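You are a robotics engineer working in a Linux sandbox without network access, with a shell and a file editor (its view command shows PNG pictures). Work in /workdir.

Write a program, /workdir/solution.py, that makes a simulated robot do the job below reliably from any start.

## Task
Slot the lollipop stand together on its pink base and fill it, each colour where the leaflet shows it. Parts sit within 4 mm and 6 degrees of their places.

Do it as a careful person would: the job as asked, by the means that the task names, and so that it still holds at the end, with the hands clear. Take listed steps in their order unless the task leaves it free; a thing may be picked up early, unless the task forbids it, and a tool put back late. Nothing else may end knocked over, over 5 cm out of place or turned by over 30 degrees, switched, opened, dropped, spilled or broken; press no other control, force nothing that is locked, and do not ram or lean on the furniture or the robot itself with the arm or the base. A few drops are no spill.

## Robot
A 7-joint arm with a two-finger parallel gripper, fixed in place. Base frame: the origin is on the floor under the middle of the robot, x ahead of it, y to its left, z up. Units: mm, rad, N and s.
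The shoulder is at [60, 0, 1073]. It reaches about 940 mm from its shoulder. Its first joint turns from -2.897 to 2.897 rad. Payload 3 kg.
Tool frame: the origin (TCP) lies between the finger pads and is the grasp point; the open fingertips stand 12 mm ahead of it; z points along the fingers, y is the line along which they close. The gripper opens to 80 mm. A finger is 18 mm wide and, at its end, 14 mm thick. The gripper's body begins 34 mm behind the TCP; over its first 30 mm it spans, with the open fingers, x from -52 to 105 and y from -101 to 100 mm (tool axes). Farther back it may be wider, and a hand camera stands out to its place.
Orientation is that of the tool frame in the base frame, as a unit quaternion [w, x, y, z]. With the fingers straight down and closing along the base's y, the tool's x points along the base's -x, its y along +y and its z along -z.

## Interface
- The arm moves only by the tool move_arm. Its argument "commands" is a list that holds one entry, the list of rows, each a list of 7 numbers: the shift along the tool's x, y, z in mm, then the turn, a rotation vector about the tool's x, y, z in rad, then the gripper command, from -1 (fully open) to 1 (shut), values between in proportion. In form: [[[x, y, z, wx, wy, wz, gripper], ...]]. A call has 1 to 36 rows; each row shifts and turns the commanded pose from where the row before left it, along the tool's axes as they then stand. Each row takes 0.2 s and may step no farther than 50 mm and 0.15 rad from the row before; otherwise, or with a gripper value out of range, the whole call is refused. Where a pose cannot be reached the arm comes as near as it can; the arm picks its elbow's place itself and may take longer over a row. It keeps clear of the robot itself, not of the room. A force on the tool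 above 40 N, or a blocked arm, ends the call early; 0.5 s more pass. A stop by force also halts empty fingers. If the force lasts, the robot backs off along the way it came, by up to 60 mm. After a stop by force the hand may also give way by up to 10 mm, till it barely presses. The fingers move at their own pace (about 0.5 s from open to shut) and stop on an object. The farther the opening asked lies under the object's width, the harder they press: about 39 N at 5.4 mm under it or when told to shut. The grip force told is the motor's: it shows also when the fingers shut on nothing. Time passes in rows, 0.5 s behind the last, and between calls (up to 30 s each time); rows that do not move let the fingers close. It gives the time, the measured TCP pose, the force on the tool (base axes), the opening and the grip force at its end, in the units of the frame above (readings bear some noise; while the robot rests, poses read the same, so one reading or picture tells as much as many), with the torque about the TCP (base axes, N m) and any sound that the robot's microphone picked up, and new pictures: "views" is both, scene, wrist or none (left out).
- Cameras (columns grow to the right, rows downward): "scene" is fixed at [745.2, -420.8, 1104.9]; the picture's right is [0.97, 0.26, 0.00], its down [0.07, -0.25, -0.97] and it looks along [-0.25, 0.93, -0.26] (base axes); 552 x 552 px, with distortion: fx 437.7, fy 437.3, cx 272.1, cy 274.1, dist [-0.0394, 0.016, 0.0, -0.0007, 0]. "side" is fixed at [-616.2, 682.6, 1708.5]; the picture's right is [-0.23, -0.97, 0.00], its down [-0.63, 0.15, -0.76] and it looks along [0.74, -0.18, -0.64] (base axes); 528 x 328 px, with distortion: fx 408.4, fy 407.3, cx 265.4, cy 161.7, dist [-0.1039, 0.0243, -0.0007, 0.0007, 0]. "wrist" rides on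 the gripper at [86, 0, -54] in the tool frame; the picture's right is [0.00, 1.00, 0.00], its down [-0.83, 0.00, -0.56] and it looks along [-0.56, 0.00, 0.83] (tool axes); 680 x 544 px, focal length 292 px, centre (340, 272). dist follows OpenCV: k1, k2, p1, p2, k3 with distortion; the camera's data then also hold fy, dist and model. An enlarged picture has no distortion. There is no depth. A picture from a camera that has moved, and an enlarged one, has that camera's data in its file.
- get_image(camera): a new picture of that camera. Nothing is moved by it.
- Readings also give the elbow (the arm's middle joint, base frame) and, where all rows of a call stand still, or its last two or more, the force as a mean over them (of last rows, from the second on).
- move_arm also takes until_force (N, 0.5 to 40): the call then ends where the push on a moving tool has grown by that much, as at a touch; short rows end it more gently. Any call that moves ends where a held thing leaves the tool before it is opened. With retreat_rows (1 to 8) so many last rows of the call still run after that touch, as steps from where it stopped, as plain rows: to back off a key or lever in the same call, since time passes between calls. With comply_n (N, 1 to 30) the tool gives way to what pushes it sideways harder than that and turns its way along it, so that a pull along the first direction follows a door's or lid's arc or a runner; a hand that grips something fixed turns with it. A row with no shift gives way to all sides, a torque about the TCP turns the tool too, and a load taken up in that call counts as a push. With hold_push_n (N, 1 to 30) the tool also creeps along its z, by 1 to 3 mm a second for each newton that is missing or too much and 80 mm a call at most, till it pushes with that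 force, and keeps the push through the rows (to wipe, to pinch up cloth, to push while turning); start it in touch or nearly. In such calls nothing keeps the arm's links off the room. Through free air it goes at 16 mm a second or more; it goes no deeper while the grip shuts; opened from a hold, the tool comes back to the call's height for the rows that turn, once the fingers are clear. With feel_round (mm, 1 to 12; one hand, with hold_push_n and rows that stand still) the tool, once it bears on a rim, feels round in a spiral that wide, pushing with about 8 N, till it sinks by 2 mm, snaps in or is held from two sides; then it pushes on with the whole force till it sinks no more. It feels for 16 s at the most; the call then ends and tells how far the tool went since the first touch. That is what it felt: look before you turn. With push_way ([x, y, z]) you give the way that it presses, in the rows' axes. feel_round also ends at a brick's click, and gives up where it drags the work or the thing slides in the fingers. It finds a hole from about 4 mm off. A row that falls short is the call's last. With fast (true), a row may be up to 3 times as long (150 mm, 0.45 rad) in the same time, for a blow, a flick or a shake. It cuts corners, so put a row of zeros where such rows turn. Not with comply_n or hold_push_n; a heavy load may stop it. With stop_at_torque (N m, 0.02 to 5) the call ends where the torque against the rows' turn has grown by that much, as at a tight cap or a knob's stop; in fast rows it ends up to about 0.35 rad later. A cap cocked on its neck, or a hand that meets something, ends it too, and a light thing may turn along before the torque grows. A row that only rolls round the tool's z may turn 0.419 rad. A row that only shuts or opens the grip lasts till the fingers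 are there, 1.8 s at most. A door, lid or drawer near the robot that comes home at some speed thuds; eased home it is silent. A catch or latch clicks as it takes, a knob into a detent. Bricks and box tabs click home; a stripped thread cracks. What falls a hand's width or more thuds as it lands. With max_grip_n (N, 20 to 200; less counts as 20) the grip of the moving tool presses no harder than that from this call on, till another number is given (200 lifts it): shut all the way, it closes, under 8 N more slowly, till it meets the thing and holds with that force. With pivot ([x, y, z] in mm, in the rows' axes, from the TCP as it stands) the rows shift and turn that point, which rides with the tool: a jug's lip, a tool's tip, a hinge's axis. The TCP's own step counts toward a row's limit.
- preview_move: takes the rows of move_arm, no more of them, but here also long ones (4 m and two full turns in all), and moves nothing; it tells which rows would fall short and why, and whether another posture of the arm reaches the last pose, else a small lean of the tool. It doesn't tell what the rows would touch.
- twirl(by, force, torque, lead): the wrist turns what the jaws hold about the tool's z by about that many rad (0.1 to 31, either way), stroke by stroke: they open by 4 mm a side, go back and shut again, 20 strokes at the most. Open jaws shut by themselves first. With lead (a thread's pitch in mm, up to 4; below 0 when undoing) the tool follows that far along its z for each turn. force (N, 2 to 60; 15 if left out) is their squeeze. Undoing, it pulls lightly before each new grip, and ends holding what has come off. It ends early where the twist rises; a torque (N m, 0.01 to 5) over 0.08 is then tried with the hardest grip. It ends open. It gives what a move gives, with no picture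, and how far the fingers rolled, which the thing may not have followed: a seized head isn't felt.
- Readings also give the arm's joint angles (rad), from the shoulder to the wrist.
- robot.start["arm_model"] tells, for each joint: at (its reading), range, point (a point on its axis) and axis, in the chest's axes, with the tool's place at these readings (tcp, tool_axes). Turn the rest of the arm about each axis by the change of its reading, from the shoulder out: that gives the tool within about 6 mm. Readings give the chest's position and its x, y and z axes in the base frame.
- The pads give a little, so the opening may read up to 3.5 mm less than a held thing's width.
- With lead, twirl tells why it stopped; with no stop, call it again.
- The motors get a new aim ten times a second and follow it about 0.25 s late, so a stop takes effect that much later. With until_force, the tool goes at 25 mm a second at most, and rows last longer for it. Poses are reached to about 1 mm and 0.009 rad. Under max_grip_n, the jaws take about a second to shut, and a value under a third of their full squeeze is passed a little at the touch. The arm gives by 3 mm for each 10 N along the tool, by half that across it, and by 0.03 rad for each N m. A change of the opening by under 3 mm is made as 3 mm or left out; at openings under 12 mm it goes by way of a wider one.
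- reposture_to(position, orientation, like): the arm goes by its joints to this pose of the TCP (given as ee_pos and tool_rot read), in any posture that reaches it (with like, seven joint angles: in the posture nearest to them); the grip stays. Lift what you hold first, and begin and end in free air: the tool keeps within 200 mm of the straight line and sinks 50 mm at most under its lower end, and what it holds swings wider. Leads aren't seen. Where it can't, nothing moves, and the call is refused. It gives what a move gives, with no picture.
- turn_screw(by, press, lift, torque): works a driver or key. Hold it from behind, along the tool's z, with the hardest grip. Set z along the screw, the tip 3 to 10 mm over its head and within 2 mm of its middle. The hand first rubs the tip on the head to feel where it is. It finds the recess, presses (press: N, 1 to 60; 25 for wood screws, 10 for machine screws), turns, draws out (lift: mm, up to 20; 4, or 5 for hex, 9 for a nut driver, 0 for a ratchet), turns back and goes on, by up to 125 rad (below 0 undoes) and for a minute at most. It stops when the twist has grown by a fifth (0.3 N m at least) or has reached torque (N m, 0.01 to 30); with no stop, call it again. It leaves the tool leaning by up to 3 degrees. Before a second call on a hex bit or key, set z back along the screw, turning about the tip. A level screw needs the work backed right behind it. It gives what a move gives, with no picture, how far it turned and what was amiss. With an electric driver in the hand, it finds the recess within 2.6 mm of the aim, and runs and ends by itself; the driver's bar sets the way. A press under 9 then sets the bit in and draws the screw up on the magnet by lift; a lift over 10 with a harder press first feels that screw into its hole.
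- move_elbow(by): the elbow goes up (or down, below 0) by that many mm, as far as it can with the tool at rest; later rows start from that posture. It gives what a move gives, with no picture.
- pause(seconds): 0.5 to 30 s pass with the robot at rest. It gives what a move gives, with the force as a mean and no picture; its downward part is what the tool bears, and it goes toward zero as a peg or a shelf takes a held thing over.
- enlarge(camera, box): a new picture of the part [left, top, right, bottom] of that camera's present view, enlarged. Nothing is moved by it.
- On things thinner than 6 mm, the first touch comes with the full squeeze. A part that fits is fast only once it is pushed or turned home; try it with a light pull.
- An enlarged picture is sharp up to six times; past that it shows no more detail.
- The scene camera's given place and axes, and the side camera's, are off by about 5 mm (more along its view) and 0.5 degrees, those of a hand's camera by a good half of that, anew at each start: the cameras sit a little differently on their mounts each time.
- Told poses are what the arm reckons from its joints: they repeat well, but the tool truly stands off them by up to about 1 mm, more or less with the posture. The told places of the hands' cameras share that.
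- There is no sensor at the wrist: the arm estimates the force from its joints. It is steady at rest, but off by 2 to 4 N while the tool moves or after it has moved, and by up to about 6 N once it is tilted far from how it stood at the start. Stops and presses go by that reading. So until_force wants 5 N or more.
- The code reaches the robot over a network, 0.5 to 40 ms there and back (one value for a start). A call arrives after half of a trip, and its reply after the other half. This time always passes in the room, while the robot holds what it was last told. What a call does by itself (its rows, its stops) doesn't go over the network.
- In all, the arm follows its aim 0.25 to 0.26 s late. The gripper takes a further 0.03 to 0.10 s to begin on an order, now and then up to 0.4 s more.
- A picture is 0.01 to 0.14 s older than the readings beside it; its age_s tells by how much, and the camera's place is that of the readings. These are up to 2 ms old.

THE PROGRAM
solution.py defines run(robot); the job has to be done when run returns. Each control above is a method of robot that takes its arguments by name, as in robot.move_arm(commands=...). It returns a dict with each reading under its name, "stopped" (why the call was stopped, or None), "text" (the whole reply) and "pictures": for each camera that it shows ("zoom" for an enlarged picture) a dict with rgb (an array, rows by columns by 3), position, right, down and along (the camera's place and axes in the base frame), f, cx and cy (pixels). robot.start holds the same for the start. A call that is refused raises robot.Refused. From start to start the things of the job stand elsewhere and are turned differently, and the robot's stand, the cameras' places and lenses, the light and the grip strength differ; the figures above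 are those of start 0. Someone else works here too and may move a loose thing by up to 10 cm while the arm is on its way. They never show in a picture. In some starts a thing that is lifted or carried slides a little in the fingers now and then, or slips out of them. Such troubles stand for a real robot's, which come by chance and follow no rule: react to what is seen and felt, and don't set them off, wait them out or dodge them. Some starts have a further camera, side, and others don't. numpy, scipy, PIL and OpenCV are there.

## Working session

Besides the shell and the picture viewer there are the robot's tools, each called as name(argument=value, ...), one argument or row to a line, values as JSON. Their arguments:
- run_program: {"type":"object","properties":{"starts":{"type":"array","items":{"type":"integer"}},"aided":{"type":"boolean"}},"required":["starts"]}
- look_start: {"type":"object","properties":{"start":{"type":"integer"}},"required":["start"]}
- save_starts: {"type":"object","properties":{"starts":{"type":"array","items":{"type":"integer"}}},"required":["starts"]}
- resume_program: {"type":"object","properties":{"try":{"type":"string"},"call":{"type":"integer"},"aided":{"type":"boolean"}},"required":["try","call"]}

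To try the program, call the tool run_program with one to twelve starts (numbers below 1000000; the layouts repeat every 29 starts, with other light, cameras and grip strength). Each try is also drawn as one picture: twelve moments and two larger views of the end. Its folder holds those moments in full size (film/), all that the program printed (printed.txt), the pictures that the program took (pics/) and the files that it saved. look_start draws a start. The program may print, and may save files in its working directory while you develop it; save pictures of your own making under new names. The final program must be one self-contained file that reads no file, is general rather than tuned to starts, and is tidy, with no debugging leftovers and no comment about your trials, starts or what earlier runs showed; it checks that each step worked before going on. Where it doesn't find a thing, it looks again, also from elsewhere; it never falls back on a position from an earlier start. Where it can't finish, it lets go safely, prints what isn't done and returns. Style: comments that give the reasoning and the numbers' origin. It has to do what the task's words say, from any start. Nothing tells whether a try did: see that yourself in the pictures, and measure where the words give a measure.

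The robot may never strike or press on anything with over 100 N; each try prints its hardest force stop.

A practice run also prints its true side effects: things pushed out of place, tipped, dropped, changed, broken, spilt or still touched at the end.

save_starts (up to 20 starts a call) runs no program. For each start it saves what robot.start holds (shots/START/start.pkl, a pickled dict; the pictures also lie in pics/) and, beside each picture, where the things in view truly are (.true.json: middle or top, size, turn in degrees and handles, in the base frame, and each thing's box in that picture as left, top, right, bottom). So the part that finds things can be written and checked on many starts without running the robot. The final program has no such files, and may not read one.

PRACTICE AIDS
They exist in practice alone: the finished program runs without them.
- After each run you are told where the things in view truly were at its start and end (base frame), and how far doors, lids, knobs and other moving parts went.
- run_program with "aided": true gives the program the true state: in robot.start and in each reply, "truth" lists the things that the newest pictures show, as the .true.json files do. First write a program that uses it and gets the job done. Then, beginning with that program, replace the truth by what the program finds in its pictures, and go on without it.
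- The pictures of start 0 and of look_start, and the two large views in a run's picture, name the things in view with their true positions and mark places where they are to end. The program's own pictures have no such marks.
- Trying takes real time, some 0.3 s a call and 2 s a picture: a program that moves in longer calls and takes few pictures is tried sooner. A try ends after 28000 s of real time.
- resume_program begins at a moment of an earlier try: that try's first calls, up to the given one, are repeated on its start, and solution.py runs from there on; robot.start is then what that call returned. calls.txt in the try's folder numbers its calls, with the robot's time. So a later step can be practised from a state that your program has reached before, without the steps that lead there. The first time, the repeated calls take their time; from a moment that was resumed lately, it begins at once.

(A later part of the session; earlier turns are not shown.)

```bash
cd /workdir && cat src/a_geometry.py src/b_kinematics.py src/c_shapes.py
```

```text
"""Slots the lollipop stand together on its pink base and fills it as the leaflet shows.

The hand camera surveys the table and is calibrated on the base. Every part is then found by fitting its edges to
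the pictures, taken with a grip that suits both where it lies and where it goes, measured again in the hand against
the stand, lowered by touch and checked. The order is the leaflet's: sides, rails, card, back row, front row.

Units are mm and rad. A pose is a 4 x 4 matrix, in the base frame unless its name says otherwise.
"""
import contextlib
import functools
import itertools
import typing

import cv2
import numpy as np
from numpy.linalg import inv, norm
from scipy.spatial.transform import Rotation

X, Y, Z = np.eye(3)
DEG = np.pi / 180


class Stuck(Exception):
    """The job cannot be taken further."""


class Retry(Exception):
    """This attempt at a step failed; look again and make another. The views are those that showed the trouble."""

    def __init__(self, message, *views):
        super().__init__(message)
        self.views = list(views)


# ---------------------------------------------------------------------------------------------------------------------
# Geometry
# ---------------------------------------------------------------------------------------------------------------------

def shift(*vector):
    pose = np.eye(4)
    pose[:3, 3] = np.ravel(vector)
    return pose


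def turn(rotation_vector):
    pose = np.eye(4)
    pose[:3, :3] = cv2.Rodrigues(np.array(rotation_vector, float))[0]
    return pose


def turn_of(pose):
    return Rotation.from_matrix(pose[..., :3, :3]).as_rotvec()


def carry(pose, points):
    return np.asarray(points, float) @ pose[:3, :3].T + pose[:3, 3]


def unit(vectors):
    return vectors / np.maximum(norm(vectors, axis=-1, keepdims=True), 1e-9)


def heading(vector):
    return np.arctan2(vector[1], vector[0])


def level(angle):
    return np.array([np.cos(angle), np.sin(angle), 0.0])


def swing(a, b):
    """The least turn that takes direction a to direction b."""
    axis = np.cross(a, b)
    return turn(unit(axis) * np.arctan2(norm(axis), a @ b))


def apart(a, b):
    """Distance and angle between two poses."""
    return norm(a[:3, 3] - b[:3, 3]), norm(turn_of(inv(a) @ b))


def box(x0, x1, y0, y1, z0, z1, coat=0.0):
    """A box is the pose of its middle, its half sizes and the thickness of a rounded coat all about it."""
    low, high = np.array([x0, y0, z0], float), np.array([x1, y1, z1], float)
    return shift((low + high) / 2), np.abs(high - low) / 2, coat


def moved(pose, boxes):
    return [(pose @ middle, half, coat) for middle, half, coat in boxes]


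def balls_in(boxes, radius):
    """Rows of x, y, z, radius that fill the boxes, so densely that no panel or stick passes between them."""
    balls = []
    for middle, half, coat in boxes:
        r = min(radius, half.min())
        axes = [np.linspace(r - h, h - r, int(np.ceil(2 * (h - r) / (1.5 * radius))) + 1) for h in half]
        centres = carry(middle, list(itertools.product(*axes)))
        balls.append(np.c_[centres, np.full(len(centres), r + coat)])
    return np.vstack(balls)


def room_round(centres, radii, boxes, within=60):
    """Least gap between any ball and any box that is near, for each set of balls in centres (sets, balls, 3)."""
    room = np.full(len(centres), 200.0)
    centres = centres.astype(np.float32)
    flat = centres.reshape(-1, 3)
    low, high = flat.min(0) - radii.max() - within, flat.max(0) + radii.max() + within
    for middle, half, coat in boxes:
        extent = np.abs(middle[:3, :3]) @ half
        if np.any(middle[:3, 3] + extent < low) or np.any(middle[:3, 3] - extent > high):
            continue
        into = inv(middle).astype(np.float32)
        beyond = np.maximum(np.abs(into[:3, :3] @ flat.T + into[:3, 3:]) - half.astype(np.float32)[:, None], 0)
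        gaps = np.sqrt((beyond * beyond).sum(0)).reshape(centres.shape[:2]) - radii - coat
        room = np.minimum(room, gaps.min(1))
    return room


def hidden(points, eye, boxes, grow=0.0):
    """Which of the points lie in or behind one of the boxes, as seen from the eye."""
    blocked = np.zeros(len(points), bool)
    for middle, half, coat in boxes:
        into = inv(middle)
        start = carry(into, points).T
        ray = carry(into, eye)[:, None] - start + 1e-9
        size = (half + 0.9 * coat + grow)[:, None]
        a, b = (-size - start) / ray, (size - start) / ray
        enter, leave = np.minimum(a, b).max(0), np.maximum(a, b).min(0)
        blocked |= (enter < leave) & (leave > 0) & (enter < 1)
    return blocked


# ---------------------------------------------------------------------------------------------------------------------
# The arm's build
# ---------------------------------------------------------------------------------------------------------------------

DOWN = turn(np.pi * Y)  # fingers down, camera towards the base frame's -x

# The hand in the tool frame, from its data sheet and from enlarged pictures of it.
PALM = box(-19, 19, -102, 104, -127, -34)
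BACK_BOX = box(-52, -30, -16, 16, -80, -43)
HAND_BALLS = np.vstack([
    balls_in([PALM], 13), balls_in([BACK_BOX], 6),
    [[92, 0, -65, 21], [70, 0, -77, 9], [55, 0, -84, 9], [40, 0, -91, 9]],  # camera and stalk
    [[0, 0, -130, 48], [0, 0, -170, 50], [0, 0, -215, 56], [0, -68, -128, 25]]])  # flange and wrist


def finger_boxes(opening):
    inner = opening / 2
    return [b for s in (1, -1) for b in (box(-9, 9, s * inner, s * (inner + 14), -6, 12),
                                         box(-10, 10, s * (inner + 9), s * (inner + 20), -14, -6),
                                         box(-11, 11, s * (inner + 12), s * (inner + 26), -36, -14))]


@functools.lru_cache
def hand_balls(opening):
    fingers = finger_boxes(opening)
    return np.vstack([HAND_BALLS, balls_in(fingers[0::3], 3.5), balls_in(fingers[1::3] + fingers[2::3], 6)])


def about(axis, angles):
    """Rotation matrices about the y (1) or z (2) axis."""
    i, j = (axis + 1) % 3, (axis + 2) % 3
    matrices = np.zeros(np.shape(angles) + (3, 3))
    matrices[..., axis, axis] = 1
    matrices[..., i, i] = matrices[..., j, j] = np.cos(angles)
    matrices[..., j, i] = np.sin(angles)
    matrices[..., i, j] = -np.sin(angles)
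    return matrices


class Kinematics:
    """The chain of arm_model with all joints turned to zero: they then turn about z and y in alternation."""
    AXES = (2, 1, 2, 1, 2, 1, 2)
    UPPER_ARM, FOREARM, WRIST = np.array([82.5, 0, 316]), np.array([-82.5, 0, 384]), np.array([-88.0, 0, 207])
    STRAIGHT_ELBOW = np.arctan2(82.5, 316) + np.arctan2(82.5, 384)

    def __init__(self, start):
        self.shoulder = np.add(start["chest position"], start["arm_model"]["point"][0])
        self.low, self.high = np.array(start["arm_model"]["range"], float).T
        self.low[3] = self.STRAIGHT_ELBOW + 0.1  # a straight arm can no longer correct outwards
        self.failed = []  # postures in which the present step has gone wrong

    def forward(self, postures):
        """Tool poses, and a point on and the direction of each joint's axis, for rows of joint angles."""
        postures = np.atleast_2d(postures)
        links = {2: self.UPPER_ARM, 3: self.FOREARM, 5: self.WRIST}
        frame, point = np.eye(3), np.tile(self.shoulder, (len(postures), 1))
        points, axes = [], []
        for joint, axis in enumerate(self.AXES):
            frame = frame @ about(axis, postures[:, joint])
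            points.append(point)
            axes.append(frame[:, :, axis])
            if joint in links:
                point = point + frame @ links[joint]
        tools = np.tile(np.eye(4), (len(postures), 1, 1))
        tools[:, :3, :3], tools[:, :3, 3] = frame, point
        return tools, np.stack(points, 1), np.stack(axes, 1)

    def slack(self, postures):
        return np.minimum(postures - self.low, self.high - postures).min(-1)

    def postures(self, tool):
        """All postures that reach a tool pose, in closed form for each of many angles of the last joint."""
        q7 = np.arange(self.low[6], self.high[6], 0.04)
        frame6 = tool[:3, :3] @ about(2, -q7)
        wrist = tool[:3, 3] - frame6 @ self.WRIST - self.shoulder
        upper, fore = norm(self.UPPER_ARM), norm(self.FOREARM)
        bend = ((wrist ** 2).sum(1) - upper ** 2 - fore ** 2) / (2 * upper * fore)
        q4 = self.STRAIGHT_ELBOW + np.arccos(np.clip(bend, -1, 1))
        # The line from shoulder to wrist is known in the forearm's frame and in the hand's: joints 5 and 6 join them.
        line4 = about(1, -q4) @ self.UPPER_ARM + self.FOREARM
        line6 = np.einsum("nji,nj->ni", frame6, wrist)
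        share = line4[:, 2] / np.maximum(np.hypot(line6[:, 0], line6[:, 2]), 1e-9)
        keep = np.repeat(np.flatnonzero((np.abs(bend) < 1) & (np.abs(share) < 1)), 2)
        q7, q4, frame6, line4, line6, share = (a[keep] for a in (q7, q4, frame6, line4, line6, share))
        q6 = np.arccos(share) * (-1.0) ** np.arange(len(keep)) - np.arctan2(line6[:, 0], line6[:, 2])
        line5 = np.einsum("nij,nj->ni", about(1, q6), line6)
        q5 = heading(line4.T) - heading(line5.T)
        frame3 = frame6 @ about(1, -q6) @ about(2, -q5) @ about(1, -q4)
        q1, q2 = heading(frame3[:, :, 2].T), np.arccos(np.clip(frame3[:, 2, 2], -1, 1))
        q3 = np.arctan2(frame3[:, 2, 1], -frame3[:, 2, 0])
        postures = np.vstack([np.c_[q1, q2, q3, q4, q5, q6, q7], np.c_[q1 + np.pi, -q2, q3 + np.pi, q4, q5, q6, q7]])
        postures = (postures - self.low) % (2 * np.pi) + self.low
        return postures[self.slack(postures) > 0.08]

    def jacobians(self, postures):
        """Tool poses, and how they follow the joints; shifts are in units of 300 mm, to weigh about like turns."""
        tools, points, axes = self.forward(postures)
        shifts = np.cross(axes, tools[:, None, :3, 3] - points) / 300
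        return tools, np.concatenate([shifts, axes], 2).transpose(0, 2, 1)

    def follow(self, posture, goal):
        """The posture in which a straight move to the goal ends, or None if it runs into a joint's limit."""
        for _ in range(60):
            (tool,), (jacobian,) = self.jacobians(posture)
            error = np.r_[(goal[:3, 3] - tool[:3, 3]) / 300, turn_of(goal @ inv(tool))]
            if norm(error) < 2e-4:
                return posture
            error *= min(1, 0.08 / norm(error))
            posture = posture + jacobian.T @ np.linalg.solve(jacobian @ jacobian.T + 1e-3 * np.eye(6), error)
            if self.slack(posture) < 0.02:
                break
        return None

    def bend_to(self, postures, points):
        """Nearby postures that put the TCP at the points, with the tool not turned by much."""
        weights, firsts, first_tools = np.array([1, 1, 1, 0.15, 0.15, 0.15]), postures, self.forward(postures)[0]
        for _ in range(20):
            tools, jacobians = self.jacobians(postures)
            errors = np.c_[(points - tools[:, :3, 3]) / 300, turn_of(first_tools @ inv(tools))] * weights
            weighted = (jacobians * weights[:, None]).transpose(0, 2, 1)
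            steps = np.linalg.solve(weighted @ weighted.transpose(0, 2, 1) + 0.03 * np.eye(7),
                                    weighted @ errors[..., None] + 0.005 * (firsts - postures)[..., None])[..., 0]
            steps *= 0.2 / np.maximum(norm(steps, axis=1, keepdims=True), 0.2)
            postures = np.clip(postures + steps, self.low + 0.12, self.high - 0.12)
        return postures

    def strain(self, postures):
        """A cost that grows near joint limits, singular postures and failed ones, and as the elbow sinks or swings."""
        near_limit = np.maximum(0, 1 - np.minimum(postures - self.low, self.high - postures) / 0.4)
        agility = np.linalg.svd(self.jacobians(postures)[1], compute_uv=False)[:, -1]
        elbow_height = self.forward(postures)[1][:, 3, 2] - self.shoulder[2]
        return (3 * (near_limit ** 2).sum(1) + 6 * np.maximum(0, 1 - agility / 0.2) ** 2
                + (330 - elbow_height) / 300 + 0.25 * postures[:, 2] ** 2
                + sum(1.5 * np.exp(-2 * ((postures - failed) ** 2).sum(1)) for failed in self.failed))

    def arm_balls(self, postures):
        """Tool poses, and balls round elbow, forearm and wrist, whose motor stands out along joint 6."""
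        tools, points, axes = self.forward(postures)
        elbow, wrist = points[:, 3], points[:, 4]
        centres = [elbow, wrist, wrist + 70 * axes[:, 5], wrist - 70 * axes[:, 5]]
        centres += [wrist - back * axes[:, 4] for back in (90, 180, 270, 360)]
        return tools, np.stack(centres, 1), np.array([105, 62, 60, 60, 85, 75, 70, 70.0])


# ---------------------------------------------------------------------------------------------------------------------
# The kit. Sizes are measured in enlarged pictures of the parts. Each part's origin is the middle of its underside, with
# x along its length; a lollipop's is the middle of its ball, with the stick pointing down.
# ---------------------------------------------------------------------------------------------------------------------

BASE_HEIGHT, SLOT_X, SLOT_DEPTH = 24.0, 92.0, 14.0
SIDE_HEIGHT, POST_X, POST_WIDTH, FORK_X, FORK_FLOOR = 175.0, 48.5, 33.0, 48.0, 150.0
SEATS = ((6.0, 85.0), (-42.0, 40.0))  # middle and height of a side's back and front seat for a rail
LIP_HEIGHT = 10.0
RAIL_WIDTH, RAIL_HEIGHT, RAIL_NOTCH, HOLE_XS, HOLE_DEPTH = 30.0, 22.0, 5.0, (-56.0, 0.0, 56.0), 18.0
CARD_HEIGHT, CARD_THICKNESS, CARD_NOTCH = 92.0, 3.0, 12.0
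BALL_RADIUS, FRILL_RADIUS, STICK_RADIUS, STICK_START, STICK_END = 13.6, 6.2, 1.97, 22.3, 77.5
GROOVE_YS, GROOVE_FLOOR, HOLDER_HEIGHT = (-44.0, 0.0, 44.0), 6.0, 26.0
SHEET_LEAN = np.arccos(265 / 297)  # an A3 sheet whose top stands 265 mm high
SHEET = turn(-SHEET_LEAN * X)  # the sheet in the leaflet's frame: x to the reader's right, z up the page
FLAVOURS = ("red", "yellow", "green")


def edge(start, end, normal_a, normal_b):
    """Samples of a convex edge: rows of place, direction and the normals of the two faces that meet in it."""
    start, end = np.array(start, float), np.array(end, float)
    count = int(max(2, 2.5 * np.sqrt(norm(end - start))))  # short edges get more than their share: they fix the ends
    places = start + np.outer((np.arange(count) + 1) / (count + 1), end - start)
    return np.hstack([places, np.tile(np.r_[unit(end - start), normal_a, normal_b], (count, 1))])


def prism(outline, thickness):
    """Edges of a panel in the xz plane, from its outline taken anticlockwise."""
    corners = np.insert(np.array(outline, float), 1, 0, axis=1)
    half, edges = thickness / 2 * Y, []
    for before, here, after in zip(np.roll(corners, 1, 0), corners, np.roll(corners, -1, 0)):
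        behind, ahead = np.cross(Y, unit(here - before)), np.cross(Y, unit(after - here))
        edges += [edge(here + s * half, after + s * half, ahead, s * Y) for s in (1, -1)]
        if behind @ unit(after - here) < -0.4:  # a convex corner, and not a step of a rounding
            edges.append(edge(here - half, here + half, behind, ahead))
    return np.vstack(edges)


def slab(length, width, top, bottom=0):
    return prism([(-length / 2, bottom), (length / 2, bottom), (length / 2, top), (-length / 2, top)], width)


def notched(height, half_notch, depth, rounding=0):
    """Outline of a part, 216 mm long, whose two notches go over the sides."""
    notch = [(-half_notch, 0), (-half_notch, depth), (half_notch, depth), (half_notch, 0)]
    corner = [(108 - rounding * (1 - np.cos(angle)), height - rounding * (1 - np.sin(angle)))
              for angle in np.linspace(0, np.pi / 2, 5 if rounding else 1)]
    return [(-108, 0), *[(at + x, z) for at in (-SLOT_X, SLOT_X) for x, z in notch], (108, 0),
            *corner, *[(-x, z) for x, z in corner[::-1]]]


def rim(corners, lean):
    """Edges round an opening, taken anticlockwise from above, whose wall leans out by that much from upright."""
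    return np.vstack([edge(a, b, Z, np.cos(lean) * np.cross(Z, unit(b - a)) + np.sin(lean) * Z)
                      for a, b in zip(corners, np.roll(corners, -1, 0))])


class Shape:
    """What a kind of thing looks like (colour, edges) and what room it takes (boxes, balls)."""

    def __init__(self, name, colour, boxes, edges=None, least_score=1.2):
        self.name, self.colour, self.boxes, self.edges = name, colour, boxes, edges
        self.balls = balls_in(boxes, 8)
        self.inside = self.balls[::1 + len(self.balls) // 150, :3]
        self.least_score = least_score  # share of the edges seen plus share of the inside that has the colour

    def outline(self, eye):
        """Places, directions and outward normals of the edges that face the eye; creases have no outward normal."""
        places, directions, a, b = np.split(self.edges, 4, axis=1)
        sees_a, sees_b = (((eye - places) * normal).sum(1) > 0 for normal in (a, b))
        shown = (sees_a | sees_b) & ~hidden(places, eye, self.boxes, grow=-0.11 * self.boxes[0][1].min())
        return places[shown], directions[shown], ((a + b) * (sees_a ^ sees_b)[:, None])[shown]


class Part(Shape):
    """A shape whose feet go into the stand, and find their way from play off.

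    snags are the heights above their place at which the feet can meet something instead, from the first to the last.
    sag is about how far it can slide down in the fingers and still be held: it is carried that much higher.
    """

    def __init__(self, *shape, feet, snags, play, sag):
        super().__init__(*shape)
        self.feet, self.play, self.sag = np.array(feet, float), play, sag
        self.entry, self.home = snags[0], 0.56 * snags[-1]  # below home it is past the last snag


class Lollipop(Part):
    PROFILE = ([(18 - down, down, -1) for down in (9, 10.3, 11.6, 13)]  # radius, way down from the ball's middle, slope
               + [(0.44 * down - 3, down, 0.44) for down in (17, 19, 21)]
               + [(STICK_RADIUS, down, 0) for down in np.linspace(STICK_START + 4, STICK_END - 4, 9)])

    def __init__(self, colour):
        super().__init__(colour + " lollipop", colour, [
            box(0, 0, 0, 0, 0, 0, BALL_RADIUS), box(0, 0, 0, 0, -18, -18, 7),
            box(0, 0, 0, 0, STICK_RADIUS - STICK_END, -STICK_START, STICK_RADIUS)],
            feet=[-STICK_END * Z], snags=[HOLE_DEPTH], play=2, sag=10)
        self.balls = balls_in(self.boxes, 3)
        self.inside = 9 * unit(np.array(list(itertools.product((-1, 0, 1), repeat=3))))

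    def outline(self, eye):
        """The limbs of the ball, of the wrapper's neck and of the stick, the frill's rim and the stick's end."""
        across = unit(np.cross(Z, eye))
        around = np.arange(0, 360, 9)[:, None] * DEG
        lean = BALL_RADIUS / norm(eye)
        ring = np.cos(around) * across + np.sin(around) * np.cross(unit(eye), across)
        normals = np.sqrt(max(0, 1 - lean ** 2)) * ring + lean * unit(eye)
        rows = [np.r_[BALL_RADIUS * n, unit(np.cross(n, eye)), n] for n in normals if n[2] > -0.45]
        for (radius, down, flare), s in itertools.product(self.PROFILE, (1, -1)):
            facing = (radius - flare * (eye[2] + down)) / max(norm(eye[:2]), 1)  # where the eye's ray grazes the cone
            if abs(facing) < 0.6:
                spoke = facing * np.cross(across, Z) + s * np.sqrt(1 - facing ** 2) * across
                rows.append(np.r_[radius * spoke - down * Z, unit(Z - flare * spoke), unit(spoke + flare * Z)])
        height = unit(eye + STICK_START * Z)[2]
        if abs(height) < 0.35:  # the crimped rim makes a clean line only when it is seen nearly edge on
            for angle in np.array([-55, -45, -35, -25, 25, 35, 45, 55]) * DEG:
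                spoke = np.cos(angle) * np.copysign(1, height) * np.cross(across, Z) + np.sin(angle) * across
                rows.append(np.r_[FRILL_RADIUS * spoke - STICK_START * Z, np.cross(Z, spoke), -Z])
        end = (STICK_RADIUS - STICK_END) * Z
        beyond = -unit(np.cross(eye - end, across))
        for angle in np.linspace(-0.6, 0.6, 7):
            n = np.cos(angle) * beyond + np.sin(angle) * across
            rows.append(np.r_[end + STICK_RADIUS * n, unit(np.cross(n, eye - end)), n])
        places, directions, normals = np.split(np.array(rows), 3, axis=1)
        rays = unit(eye - places)
        behind_ball = (norm(np.cross(places, rays), axis=1) < BALL_RADIUS + 1) & ((places * rays).sum(1) < -5)
        return places[~behind_ball], directions[~behind_ball], normals[~behind_ball]


BASE = Shape("base", "pink", [box(-118, 118, -78, 78, 0, BASE_HEIGHT)], np.vstack(
    [slab(236, 156, BASE_HEIGHT, 4)]  # it stands on feet
    + [rim(np.array([[3.4, -65.5, 0], [3.4, 65.5, 0], [-3.4, 65.5, 0], [-3.4, -65.5, 0]]) + [x, 0, BASE_HEIGHT - 0.8], 0)
       for x in (-SLOT_X, SLOT_X)]))  # the dark of a slot begins below its chamfer
SIDE = Part("side", "wood", [
    box(-65, 65, -3, 3, 0, 40), box(-65, -57.5, -3, 3, 30, 50), box(-26.5, -10, -3, 3, 30, 50),
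    box(-18, 65, -3, 3, 30, 85), box(-18, -9.5, -3, 3, 75, 95), box(21.5, 40, -3, 3, 75, 95),
    box(32, 65, -3, 3, 75, 150), box(32, 46, -3, 3, 140, 175), box(50, 65, -3, 3, 140, 175)], prism([
        (-65, 0), (65, 0), (65, 175), (51.7, 175), (50, 172), (50, 150), (46, 150), (46, 172), (44.3, 175), (32, 175),
        (32, 95), (23, 95), (21.5, 92.5), (21.5, 85), (-9.5, 85), (-9.5, 92.5), (-11, 95), (-18, 95), (-18, 50),
        (-25, 50), (-26.5, 47.5), (-26.5, 40), (-57.5, 40), (-57.5, 47.5), (-59, 50), (-65, 50)], 6),
    feet=[-65 * X, 65 * X], snags=[SLOT_DEPTH], play=1.5, sag=20)
RAIL = Part("rail", "white", [box(-108, 108, -15, 15, 0, RAIL_HEIGHT)], np.vstack(
    [prism(notched(RAIL_HEIGHT, 3.5, RAIL_NOTCH), RAIL_WIDTH)]
    + [rim(np.array([3.9 * level(a) + [x, 0, RAIL_HEIGHT] for a in np.arange(0, 360, 30) * DEG]), 45 * DEG)
       for x in HOLE_XS]),
    feet=[-SLOT_X * X, SLOT_X * X], snags=[LIP_HEIGHT + RAIL_NOTCH, RAIL_NOTCH], play=1, sag=5)
CARD = Part("card", "blue", [box(-108, 108, -1.5, 1.5, 0, CARD_HEIGHT)],
            prism(notched(CARD_HEIGHT, 3.7, CARD_NOTCH, 4), CARD_THICKNESS), 0.65,
            feet=[-SLOT_X * X, SLOT_X * X], snags=[SIDE_HEIGHT - FORK_FLOOR + CARD_NOTCH, CARD_NOTCH],
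            play=1, sag=15)
HOLDER = Shape("panel holder", "wood", [box(-115, 115, -62, 62, 0, HOLDER_HEIGHT)],
               slab(230, 124, HOLDER_HEIGHT), 0.9)
BLOCK = Shape("drilled block", "wood", [box(-90, 90, -55, 55, 0, 28)], slab(180, 110, 28))
LEAFLET = Shape("leaflet", "white", moved(SHEET, [box(-210, 210, 0, 4, 0, 297)]),
                (slab(420, 1, 297).reshape(-1, 3) @ SHEET[:3, :3].T).reshape(-1, 12))
LOLLIPOPS = {colour: Lollipop(colour) for colour in FLAVOURS}
KIT = {LEAFLET: 1, SIDE: 2, RAIL: 2, CARD: 1, **dict.fromkeys(LOLLIPOPS.values(), 2)}


class Thing:
    """One thing on the table, in the hand or in the stand."""

    def __init__(self, shape, pose):
        self.shape, self.pose = shape, pose

    @property
    def boxes(self):
        return moved(self.pose, self.shape.boxes)

    @property
    def middle(self):
        return carry(self.pose, self.shape.balls[:, :3].mean(0))


def lying(thing, height):
    """The nearest pose in which a thing lies on a level surface: on its underside, or on ball and stick's end."""
    up = Z
    if isinstance(thing.shape, Lollipop):
        dip = np.arcsin((BALL_RADIUS - STICK_RADIUS) / (STICK_END - STICK_RADIUS))
        up, height = np.cos(dip) * level(heading(thing.pose[:3, 2])) + np.sin(dip) * Z, height + BALL_RADIUS
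    return shift(*thing.pose[:2, 3], height) @ swing(thing.pose[:3, 2], up) @ shift(-thing.pose[:3, 3]) @ thing.pose


def boxes_of(things, but=()):
    return [b for thing in things if thing not in but for b in thing.boxes]
```

```bash
cd /workdir && cat src/d_vision.py src/e_finding.py
```

```text
# ---------------------------------------------------------------------------------------------------------------------
# Pictures, and fitting shapes to them
# ---------------------------------------------------------------------------------------------------------------------

# Middle and half width of the hue (degrees), least and greatest saturation and least brightness, under white light.
COLOURS = {"pink": (338, 12, 0.40, 1.1, 0.10), "red": (359, 11, 0.22, 1.1, 0.10), "yellow": (52, 13, 0.25, 1.1, 0.15),
           "green": (120, 35, 0.20, 1.1, 0.06), "wood": (29, 11, 0.27, 0.80, 0.10), "blue": (210, 16, 0.44, 1.1, 0.10),
           "table": (212, 25, 0.11, 0.48, 0.10), "white": (0, 200, -0.1, 0.15, 0.50)}


def ramp(value, width):
    return np.clip(0.5 + value / width, 0, 1)


def likeness(rgb, colour):
    """How well each pixel fits a colour's name, from 0 to 1."""
    hue, saturation, value = cv2.split(cv2.cvtColor(rgb, cv2.COLOR_RGB2HSV))
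    middle, half, least, most, dimmest = COLOURS[colour]
    return (ramp(half - np.abs((hue - middle + 180) % 360 - 180), 6) * ramp(saturation - least, 0.08)
            * ramp(most - saturation, 0.08) * ramp(value - dimmest, 0.5 * dimmest))


class Camera:
    """What has to be learnt of a camera at each start: its colour cast, and how it sits off its told place."""

    def __init__(self):
        self.gains, self.offset = np.ones(3, np.float32), np.eye(4)


class View:
    """A picture without distortion, with the boxes (hand, held part) that stood before the camera."""

    def __init__(self, picture, camera, screens=()):
        self.camera, self.screens, self.raw = camera, list(screens), picture["rgb"]
        self.told = shift(picture["position"])
        self.told[:3, :3] = Rotation.from_matrix(np.c_[picture["right"], picture["down"], picture["along"]]).as_matrix()
        self.focal = picture["f"]
        self.centre = np.array([picture["cx"], picture["cy"]]) - 0.5  # from the picture's corner to array indices
        balanced = np.minimum(self.raw * (camera.gains / np.float32(255)), 1)  # keeps an overexposed white white
        self.rgb = cv2.GaussianBlur(balanced, (0, 0), 0.7)

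    @property
    def pose(self):
        return self.told @ self.camera.offset

    def pixels_of(self, ahead):
        """Pixels of points that are given in the camera's frame."""
        return self.centre + self.focal * ahead[..., :2] / np.maximum(ahead[..., 2:], 1e-3)

    def project(self, points):
        return self.pixels_of(carry(inv(self.pose), points))

    def at_height(self, pixel, height):
        ray = self.pose[:3, :3] @ np.r_[(pixel - self.centre) / self.focal, 1]
        return self.pose[:3, 3] + np.multiply.outer((height - self.pose[2, 3]) / min(ray[2], -1e-3), ray)

    def shows(self, points, screens=()):
        pixels = self.project(points)
        shown = np.all((pixels > 3) & (pixels < np.array(self.rgb.shape[1::-1]) - 4), axis=-1)
        shown[shown] = ~hidden(points[shown], self.pose[:3, 3], self.screens, grow=1.5)
        shown[shown] = ~hidden(points[shown], self.pose[:3, 3], screens, grow=-0.3)
        return shown

    def sample(self, pixels):
        pixels = np.clip(pixels, -9, 9999).astype(np.float32)
        return cv2.remap(self.rgb, pixels[..., 0], pixels[..., 1], cv2.INTER_LINEAR, borderMode=cv2.BORDER_REPLICATE)


class Sighting:
    """The steps in colour that one view shows near the expected edges of one thing."""
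    CHOICES = 5

    def __init__(self, view, shape, pose, screens):
        self.view, self.shape = view, shape
        places, directions, outward = shape.outline(carry(inv(pose), view.pose[:3, 3]))
        pixels = view.project(carry(pose, places))
        along = view.project(carry(pose, places + 0.1 * directions)) - pixels
        scale = view.focal / norm(carry(pose, places) - view.pose[:3, 3], axis=1)
        keep = view.shows(carry(pose, places), screens) & (norm(along, axis=1) > 0.01 * scale)  # not seen end on
        self.places, self.pixels, self.along = places[keep], pixels[keep], unit(along[keep])
        self.normals = self.along[:, ::-1] * [1, -1]
        out = ((view.project(carry(pose, self.places + 0.1 * outward[keep])) - self.pixels) * self.normals).sum(1)
        self.normals[out < 0] *= -1
        self.on_outline = outward[keep].any(1)

    def search(self, reach):
        """Notes, for each edge sample, the strongest few steps within its reach (pixels) across the edge."""
        offsets = np.arange(-np.ceil(reach.max()) - 3, np.ceil(reach.max()) + 3.1, 0.5)
        lines = self.pixels[:, None] + offsets[:, None] * self.normals[:, None]
        profile = sum(self.view.sample(lines + aside * self.along[:, None]) for aside in (-1, 0, 1)) / 3
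        own = likeness(profile, self.shape.colour)
        if isinstance(self.shape, Lollipop):  # stick and print are white
            own = np.maximum(own * (self.places[:, 2:] > -STICK_START - 1), likeness(1.5 * profile, "white"))
        inside, outside = own[:, :-8], own[:, 8:]
        step = norm(profile[:, 3:] - profile[:, :-3], axis=2)
        step = (step[:, 1:] + step[:, :-1]) / 2
        before, here, after = step[:, 1:-3], step[:, 2:-2], step[:, 3:-1]
        # A sharpening camera rings beside a strong step, so weak neighbours of one do not count.
        peak = (here > before) & (here >= after) & (here > 0.3 * cv2.dilate(here, np.ones((1, 13), np.uint8)))
        peak &= np.abs(offsets[4:-4]) <= reach[:, None]
        contrast = here / (0.15 + profile[:, 4:-4].max(2))
        strength = peak * contrast ** 2 / (contrast ** 2 + 0.06 ** 2)
        strength *= np.where(self.on_outline[:, None], 0.3 + 0.3 * inside + 0.4 * inside * (1 - outside), 0.6)
        places = offsets[4:-4] + 0.25 * (after - before) / np.maximum(2 * here - before - after, 1e-6) * peak
        best = np.argsort(-strength, axis=1)[:, :self.CHOICES]
        self.steps, self.strengths, self.coloured = (np.take_along_axis(a, best, 1) for a in (places, strength, inside))

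    def offsets(self, camera_from_thing):
        return ((self.view.pixels_of(carry(camera_from_thing, self.places)) - self.pixels) * self.normals).sum(1)


class Fit:
    """Finds the values, in units of their spread, at which the expected edges lie best on the seen ones.

    arrange(values) gives the pose of each of the shapes, and may also set the camera's offset. support is the share
    of the expected edges that were seen, for the direction of motion in which that share is least: a rail that has
    slid along itself fails by its ends. colour is the share of the seen outline with the right colour inside.
    """

    def __init__(self, shapes, views, arrange, count, screens=()):
        self.values, self.share, self.support, self.colour, self.samples = np.zeros(count), 0.0, 0.0, 0.0, 0
        self.closeness, self.seen = 0.0, 0
        for widest, starts in ((60, 40), (12, 8), (2.5, 1)):
            poses = arrange(self.values)
            sightings = []
            for index, view in itertools.product(range(len(shapes)), views):
                others = [b for k, shape in enumerate(shapes) if k != index for b in moved(poses[k], shape.boxes)]
                sighting = Sighting(view, shapes[index], poses[index], [*screens, *others])
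                if len(sighting.places):
                    sightings.append((index, sighting))
            self.samples = sum(len(s.places) for _, s in sightings)
            if self.samples < 15:
                self.share = self.support = 0.0
                break
            slopes = self.slopes(sightings, arrange)
            for (_, sighting), slope in zip(sightings, slopes):
                sighting.search(np.clip(2.5 * norm(slope, axis=1) + 2, 0, widest))
            self.settle([s for _, s in sightings], np.vstack(slopes), starts, widest)
        self.poses = arrange(self.values)

    def slopes(self, sightings, arrange):
        """How far each edge sample moves across its edge for a unit of each value."""
        columns = []
        for nudge in np.eye(len(self.values)) * 0.01:
            poses = arrange(self.values + nudge)
            columns.append([s.offsets(inv(s.view.pose) @ poses[index]) / 0.01 for index, s in sightings])
        return [np.stack(of_sighting, 1) for of_sighting in zip(*columns)]

    def settle(self, sightings, slopes, starts, widest):
        """From several starts at once: share each sample among its steps, solve, and narrow the sharing."""
        steps, strengths, coloured, on_outline = (np.concatenate([getattr(s, name) for s in sightings])
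                                                  for name in ("steps", "strengths", "coloured", "on_outline"))
        identity = np.eye(len(self.values))
        changes = np.random.default_rng(0).normal(size=(starts, len(identity))) * (np.arange(starts) > 0)[:, None]
        alike = max(1, len(steps) / 60)  # neighbouring samples err alike, so they count as about 60 in all
        first = np.clip(0.5 * np.median(norm(slopes, axis=1)), 1, widest / 3)
        for width in np.r_[np.geomspace(first, 0.6, 9), 0.6, 0.6]:
            errors = steps - (changes @ slopes.T)[:, :, None]
            pull = strengths * np.exp(-0.5 * (errors / width) ** 2)
            share = pull / (pull.sum(2, keepdims=True) + 0.15) / (alike * width ** 2)
            normal = (slopes.T * share.sum(2)[:, None, :]) @ slopes + identity
            wanted = (share * errors).sum(2) @ slopes - (self.values + changes)
            changes = changes + np.linalg.solve(normal, wanted[..., None])[..., 0]
        best = np.argmax(pull.max(2).sum(1) / alike - 0.15 * ((self.values + changes) ** 2).sum(1))
        self.values, self.closeness = self.values + changes[best], pull[best].max(1).mean()
        matched = (np.abs(errors[best]) < 1.3) & (strengths > 0.12)
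        seen, due = matched.any(1), matched.any(1) | on_outline  # a crease may be lit so evenly that it does not show
        told, possible = (slopes[k].T @ slopes[k] + 4 * alike * identity for k in (seen, due))
        self.seen, self.share = seen.sum(), seen.sum() / max(due.sum(), 1)
        self.support = min(np.linalg.eigvals(inv(possible) @ told).real.min(), self.share)
        self.colour = (coloured * matched).max(1)[on_outline].sum() / max((seen & on_outline).sum(), 1)

    @property
    def pose(self):
        return self.poses[0]

    @property
    def good(self):
        return self.support > 0.42 and self.support * self.colour > 0.14


def fit_things(things, views, shifts, turns, screens=(), frame=None):
    """Fits things as one body that may be off by about shifts (mm) and turns (rad) along and about a frame's axes."""
    frame = shift(things[0].middle) if frame is None else frame
    spread = np.r_[np.broadcast_to(shifts, 3), np.broadcast_to(turns, 3)]
    local = [inv(frame) @ thing.pose for thing in things]

    def arrange(values):
        change = frame @ shift((values * spread)[:3]) @ turn((values * spread)[3:])
        return [change @ pose for pose in local]

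    return Fit([thing.shape for thing in things], views, arrange, 6, screens)


def calibrate(camera, base, views):
    """Fits the base and the camera's offset (told as about 3 mm and 0.3 degrees) to views from all round."""
    spread = np.array([6, 6, 6, 0.002, 0.002, 0.04, 3, 3, 4, 0.006, 0.006, 0.006])

    def arrange(values):
        place, lean, offset, twist = np.split(values * spread, 4)
        camera.offset = shift(offset) @ turn(twist)
        return [base.pose @ shift(place) @ turn(lean)]

    return Fit([BASE], views, arrange, 12)


# ---------------------------------------------------------------------------------------------------------------------
# Finding things whose places are not known
# ---------------------------------------------------------------------------------------------------------------------

def blobs(view, colour, closing=3):
    """Area, middle and box of each patch of a colour, the largest first."""
    mask = (likeness(view.rgb, colour) > 0.5).astype(np.uint8)
    mask = cv2.morphologyEx(mask, cv2.MORPH_CLOSE, cv2.getStructuringElement(cv2.MORPH_ELLIPSE, (closing, closing)))
    count, _, stats, middles = cv2.connectedComponentsWithStats(mask)
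    return sorted(((stats[k, 4], middles[k], stats[k, :4]) for k in range(1, count)), key=lambda blob: -blob[0])


def base_rays(views):
    """Eye and direction towards the base, for each view that shows a large pink patch whole."""
    rays = []
    for view in views:
        for area, middle, (left, top, width, height) in blobs(view, "pink", 7)[:1]:
            if area > 2500 and min(left, top) > 0 and left + width < view.rgb.shape[1]:
                eye = view.pose[:3, 3]
                rays.append((eye, unit(view.at_height(middle, eye[2] - 100) - eye)))
    return rays


def meeting_point(rays):
    across = [np.eye(3) - np.outer(direction, direction) for _, direction in rays]
    return np.linalg.solve(sum(across), sum(a @ eye for a, (eye, _) in zip(across, rays)))


class Plan:
    """The views' colours laid on a level plane. What lies in that plane is sharp, and all else smears."""
    CELL = 4.0

    def __init__(self, views, middle, half_size, height):
        ticks = np.arange(-half_size, half_size + 1, self.CELL)
        self.points = np.stack([*np.meshgrid(ticks + middle[0], ticks + middle[1]),
                                np.full((len(ticks),) * 2, float(height))], -1)
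        self.layers = [(view.sample(view.project(self.points)), view.shows(self.points)) for view in views]

    def of(self, colour):
        return (sum(likeness(rgb, colour) * shown for rgb, shown in self.layers)
                / np.maximum(sum(shown for _, shown in self.layers), 1)).astype(np.float32)

    def table_outline(self):
        count, labels, stats, _ = cv2.connectedComponentsWithStats(
            cv2.morphologyEx((self.of("table") > 0.6).astype(np.uint8), cv2.MORPH_OPEN, np.ones((5, 5), np.uint8)))
        large = [k for k in range(1, count) if stats[k, 4] > 0.05 * stats[1:, 4].max()]
        return cv2.convexHull(self.points[np.isin(labels, large)][:, :2].astype(np.float32))

    def matches(self, colours, footprint, surround, full_turn=False):
        """Level poses, the best first, at which the footprint has the colours and the rest of the surround is table."""
        evidence = sum(self.of(colour) for colour in colours) - self.of("table")
        radius = int(norm(surround, axis=1).max() / self.CELL) + 1
        angles = np.arange(0, 360 if full_turn else 180, 4) * DEG
        scores = []
        for angle in angles:
            inner, outer = (cv2.fillPoly(np.zeros((2 * radius + 1,) * 2, np.float32), [np.int32(
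                16 * (np.dot(polygon, about(2, angle)[:2, :2].T) / self.CELL + radius))], 1.0, shift=4)
                for polygon in (footprint, surround))
            ring = outer * (1 - inner)
            scores.append(cv2.filter2D(evidence, -1, 0.6 * inner / inner.sum() - 0.4 * ring / ring.sum()))
        best, which = np.max(scores, 0), np.argmax(scores, 0)
        peaks = np.argwhere((best == cv2.dilate(best, np.ones((9, 9), np.uint8))) & (best > 0.33))
        return [shift(self.points[i, j]) @ turn(angles[which[i, j]] * Z)
                for i, j in sorted(peaks, key=lambda peak: -best[tuple(peak)])[:8]]


def rectangle(length, width, ahead=0.0):
    return np.array([[1, 1], [-1, 1], [-1, -1], [1, -1]]) * [length / 2, width / 2] + [0, ahead]


class Scene:
    """All that is known to be on the table."""

    def __init__(self):
        self.table_height, self.table_outline, self.things = 0.0, None, []

    def missing(self):
        return [shape.name for shape, count in KIT.items() if len(self.all(shape)) < count]

    def gone(self, thing, pose, views):
        """Whether the views look on where the thing would be in this pose, and show another colour there."""
        points, screens = carry(pose, thing.shape.inside), boxes_of(self.things, [thing])
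        shown = sum(view.shows(points, screens).mean() for view in views)
        return shown > 0.6 and colour_share(views, points[None], thing.shape.colour, screens)[0] < 0.15

    def all(self, shape):
        return [thing for thing in self.things if thing.shape is shape]

    def from_edge(self, point):
        """How far inside the table's outline a point lies."""
        return cv2.pointPolygonTest(self.table_outline, (float(point[0]), float(point[1])), True)

    def possible(self, thing, leeway=0):
        """Whether a thing can be there: over the table, not inside another, and, if a lollipop, not afloat."""
        bearers = self.all(HOLDER) if thing.shape in (SIDE, CARD) else []
        centres = carry(thing.pose, thing.shape.balls[:, :3])
        gaps = room_round(centres[:, None], np.zeros(1), boxes_of(self.things, bearers))
        if self.from_edge(thing.pose[:3, 3]) < -30:
            return False
        if isinstance(thing.shape, Lollipop):
            lies = min(gaps[0], centres[0, 2] - self.table_height) < BALL_RADIUS + 9 + leeway
            return gaps[0] > 6 and (lies or (thing.pose[2, 2] > 0.3 and gaps.min() < 5 + leeway))
        return np.mean(gaps < 4) < 0.08

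    def locate(self, thing, views, shifts, turns):
        """Fits a thing. Far views tell little of its height, so it is taken to lie on the table if that fits as well."""
        screens = boxes_of(self.things, [thing])
        fit = fit_things([thing], views, shifts, turns, screens)
        flat = Thing(thing.shape, lying(Thing(thing.shape, fit.pose), self.table_height))
        if isinstance(thing.shape, Lollipop) and np.all(np.less(apart(flat.pose, fit.pose), (15, 0.5))):
            flat_fit = fit_things([flat], views, (3, 3, 0.5), (0.01, 0.01, 0.1), screens)
            return flat_fit if flat_fit.closeness > 0.85 * fit.closeness else fit
        return fit

    def add_best(self, shape, guesses, views, shifts, turns, count):
        """Fits the shape from each guess, and adds the best fits until there are count things of this shape."""
        screens, scored = boxes_of(self.things), []
        for guess in guesses:
            if self.possible(Thing(shape, guess), leeway=15):
                fit = self.locate(Thing(shape, guess), views, shifts, turns)
                filled = colour_share(views, carry(fit.pose, shape.inside)[None], shape.colour, screens)[0]
                scored += [(fit.support + filled, fit)] if fit.good else []
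        for score, fit in sorted(scored, key=lambda entry: -entry[0]):
            if score > shape.least_score and len(self.all(shape)) < count and self.possible(Thing(shape, fit.pose)):
                again = self.locate(Thing(shape, fit.pose), views, shifts, turns)
                self.things.append(Thing(shape, max(fit, again, key=lambda fit: fit.support).pose))

    def plan(self, views, height):
        low, high = self.table_outline.min(0)[0], self.table_outline.max(0)[0]
        return Plan(views, (low + high) / 2, (high - low).max() / 2, self.table_height + height)

    def find_slabs(self, shape, colours, views, count):
        """Things that stand flat on the table and are oblong from above."""
        if len(self.all(shape)) < count:
            length, width, height = 2 * shape.boxes[0][1]
            tops = self.plan(views, height).matches(colours, rectangle(length, width),
                                                    rectangle(length + 40, width + 40))
            self.add_best(shape, [top @ shift(-height * Z) for top in tops], views, (6, 6, 0.5),
                          (0.003, 0.003, 0.05), count)

    def find_leaflet(self, views):
        """Only the sheet's foot lies in the table's plane: it is a white band with the table before it."""
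        if not self.all(LEAFLET):
            feet = self.plan(views, 0).matches(["white"], rectangle(420, 30, 15), rectangle(480, 50, -5), True)
            self.add_best(LEAFLET, feet[:3], views, (10, 10, 1), (0.015, 0.015, 0.04), 1)

    def find_racked(self, shape, views, count):
        """Panels in the holder: slides the shape along each groove, either way round, to where its colour is."""
        for holder in self.all(HOLDER) if len(self.all(shape)) < count else []:
            inside = shape.balls[shape.balls[:, 2] > 25, :3]
            high = shape.edges[(shape.edges[:, 2] > 45) & (shape.edges[:, 10] > 0.5)]
            outside = (high[:, :3] + 10 * high[:, 6:9]) * [1, 0, 1]
            guesses = []
            for groove in GROOVE_YS:
                poses = [holder.pose @ shift(x, groove, GROOVE_FLOOR) @ turn(angle * Z)
                         for x in range(-70, 71, 4) for angle in ((0, np.pi) if shape is SIDE else (0,))]
                within, beyond = (colour_share(views, np.array([carry(pose, points) for pose in poses]), shape.colour,
                                               boxes_of(self.all(CARD))) for points in (inside, outside))
                best = np.argmax(within - 0.5 * beyond)
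                if within[best] > 0.08:  # views from straight above show little of a panel's face
                    guesses.append(poses[best])
            self.add_best(shape, guesses, views, (3, 3, 1), (0.035, 0.035, 0.02), count)

    def find_lollipops(self, colour, views, count):
        """Follows the ray through each patch of the colour to the height at which the other views show it too."""
        shape, screens, balls = LOLLIPOPS[colour], boxes_of(self.things), []
        if len(self.all(shape)) >= count:
            return
        rises = np.r_[BALL_RADIUS:190:3]
        for view in views:
            for area, middle, _ in blobs(view, colour, 5)[:12]:
                centres = view.at_height(middle, self.table_height + rises)
                sizes = np.pi * (view.focal * BALL_RADIUS / carry(inv(view.pose), centres)[:, 2]) ** 2
                likely = (area > 0.3 * sizes) & (area < 5 * sizes) & view.shows(centres, screens)
                likely &= room_round(centres[:, None], np.zeros(1), screens) > 8
                if likely.any() and self.from_edge(centres[likely][-1]) > -150:
                    share = colour_share(views, centres[:, None] + shape.inside, colour, screens) * likely - rises / 1500
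                    if share.max() > 0.3:
                        balls.append((share.max(), centres[np.argmax(share)]))
        centres = []
        for _, centre in sorted(balls, key=lambda ball: -ball[0]):
            if all(norm(centre - other) > 15 for other in centres) and self.from_edge(centre) > -30:
                centres.append(centre)
        guesses = [shift(centre - 3 * way) @ swing(-Z, way)  # the wrapper's frill draws the patch towards the stick
                   for centre in centres[:6] for way in self.stick_ways(centre, views)]
        self.add_best(shape, guesses, views, 3, 0.1, count)

    def stick_ways(self, centre, views):
        """The likeliest directions of a ball's stick: those of a white line that is brighter than its two flanks."""
        ways = np.array([np.cos(dip) * level(angle) - np.sin(dip) * Z for dip in np.arange(-21, 91, 6) * DEG
                         for angle in np.arange(0, 360, 3 / max(np.cos(dip), 0.05)) * DEG])
        ways = ways[centre[2] + STICK_END * ways[:, 2] > self.table_height - 12]
        points = centre + ways[:, None] * np.linspace(STICK_START + 4, STICK_END - 4, 10)[:, None]
        total, seen = np.zeros(len(ways)), np.zeros(len(ways))
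        for view in views:
            pixels, shown = view.project(points), view.shows(points, boxes_of(self.things))
            flank = unit(pixels[:, -1:] - pixels[:, :1])[..., ::-1] * [1, -1] * (
                7 * view.focal / norm(centre - view.pose[:3, 3]))
            white = [view.sample(pixels + aside * flank).min(2) for aside in (-1, -0.25, 0, 0.25, 1)]
            ridge = np.max(white[1:4], 0) - np.maximum(white[0], white[4])
            total, seen = total + (np.clip(ridge, -0.02, 0.15) * shown).sum(1), seen + shown.sum(1)
        scores, chosen = total / (seen + 0.2 * seen.max() + 1), []
        for index in np.argsort(-scores)[:200]:
            if scores[index] > 0.4 * scores.max() and all(ways[index] @ way < np.cos(20 * DEG) for way in chosen):
                chosen.append(ways[index])
        return chosen[:3]

    def find_missing(self, views):
        """Large things come first, since they hide smaller ones and bear prints that look like them."""
        self.find_leaflet(views)
        self.find_slabs(HOLDER, ["wood", "blue"], views, 1)
        self.find_slabs(BLOCK, ["wood"], views, 1)
        self.find_racked(CARD, views, 1)
        self.find_racked(SIDE, views, 2)
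        self.find_slabs(RAIL, ["white"], views, 2)
        for colour in FLAVOURS:
            self.find_lollipops(colour, views, 2)


def colour_share(views, points, colour, screens):
    """For each set of points (sets, points, 3), the share of their sightings that have the colour."""
    total, seen = np.zeros(len(points)), np.zeros(len(points))
    for view in views:
        shown = view.shows(points, screens)
        total += (likeness(view.sample(view.project(points)), colour) * shown).sum(1)
        seen += shown.sum(1)
    return total / (seen + 0.5 * points.shape[1])  # a glimpse of a few points proves little


def read_leaflet(leaflet, views):
    """The colours of the back and the front row, from the left, or None if the views do not show them clearly.

    The leaflet's last panel shows the stand from above, card at the top, with the balls at these places on the page.
    """
    spots = np.array([[carry(leaflet.pose @ SHEET, [x + dx, 0, z + dz]) for dx in (-2, 0, 2) for dz in (-2, 0, 2)]
                      for z in (67, 48) for x in (130, 151.5, 173)])
    shares = np.array([colour_share(views, spots, colour, []) for colour in FLAVOURS])
    colours, (_, second, first) = [FLAVOURS[k] for k in shares.argmax(0)], np.sort(shares, 0)
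    if np.all(first > 2 * second + 0.1) and sorted(colours) == sorted(2 * FLAVOURS):
        return colours[:3], colours[3:]
    return None
```

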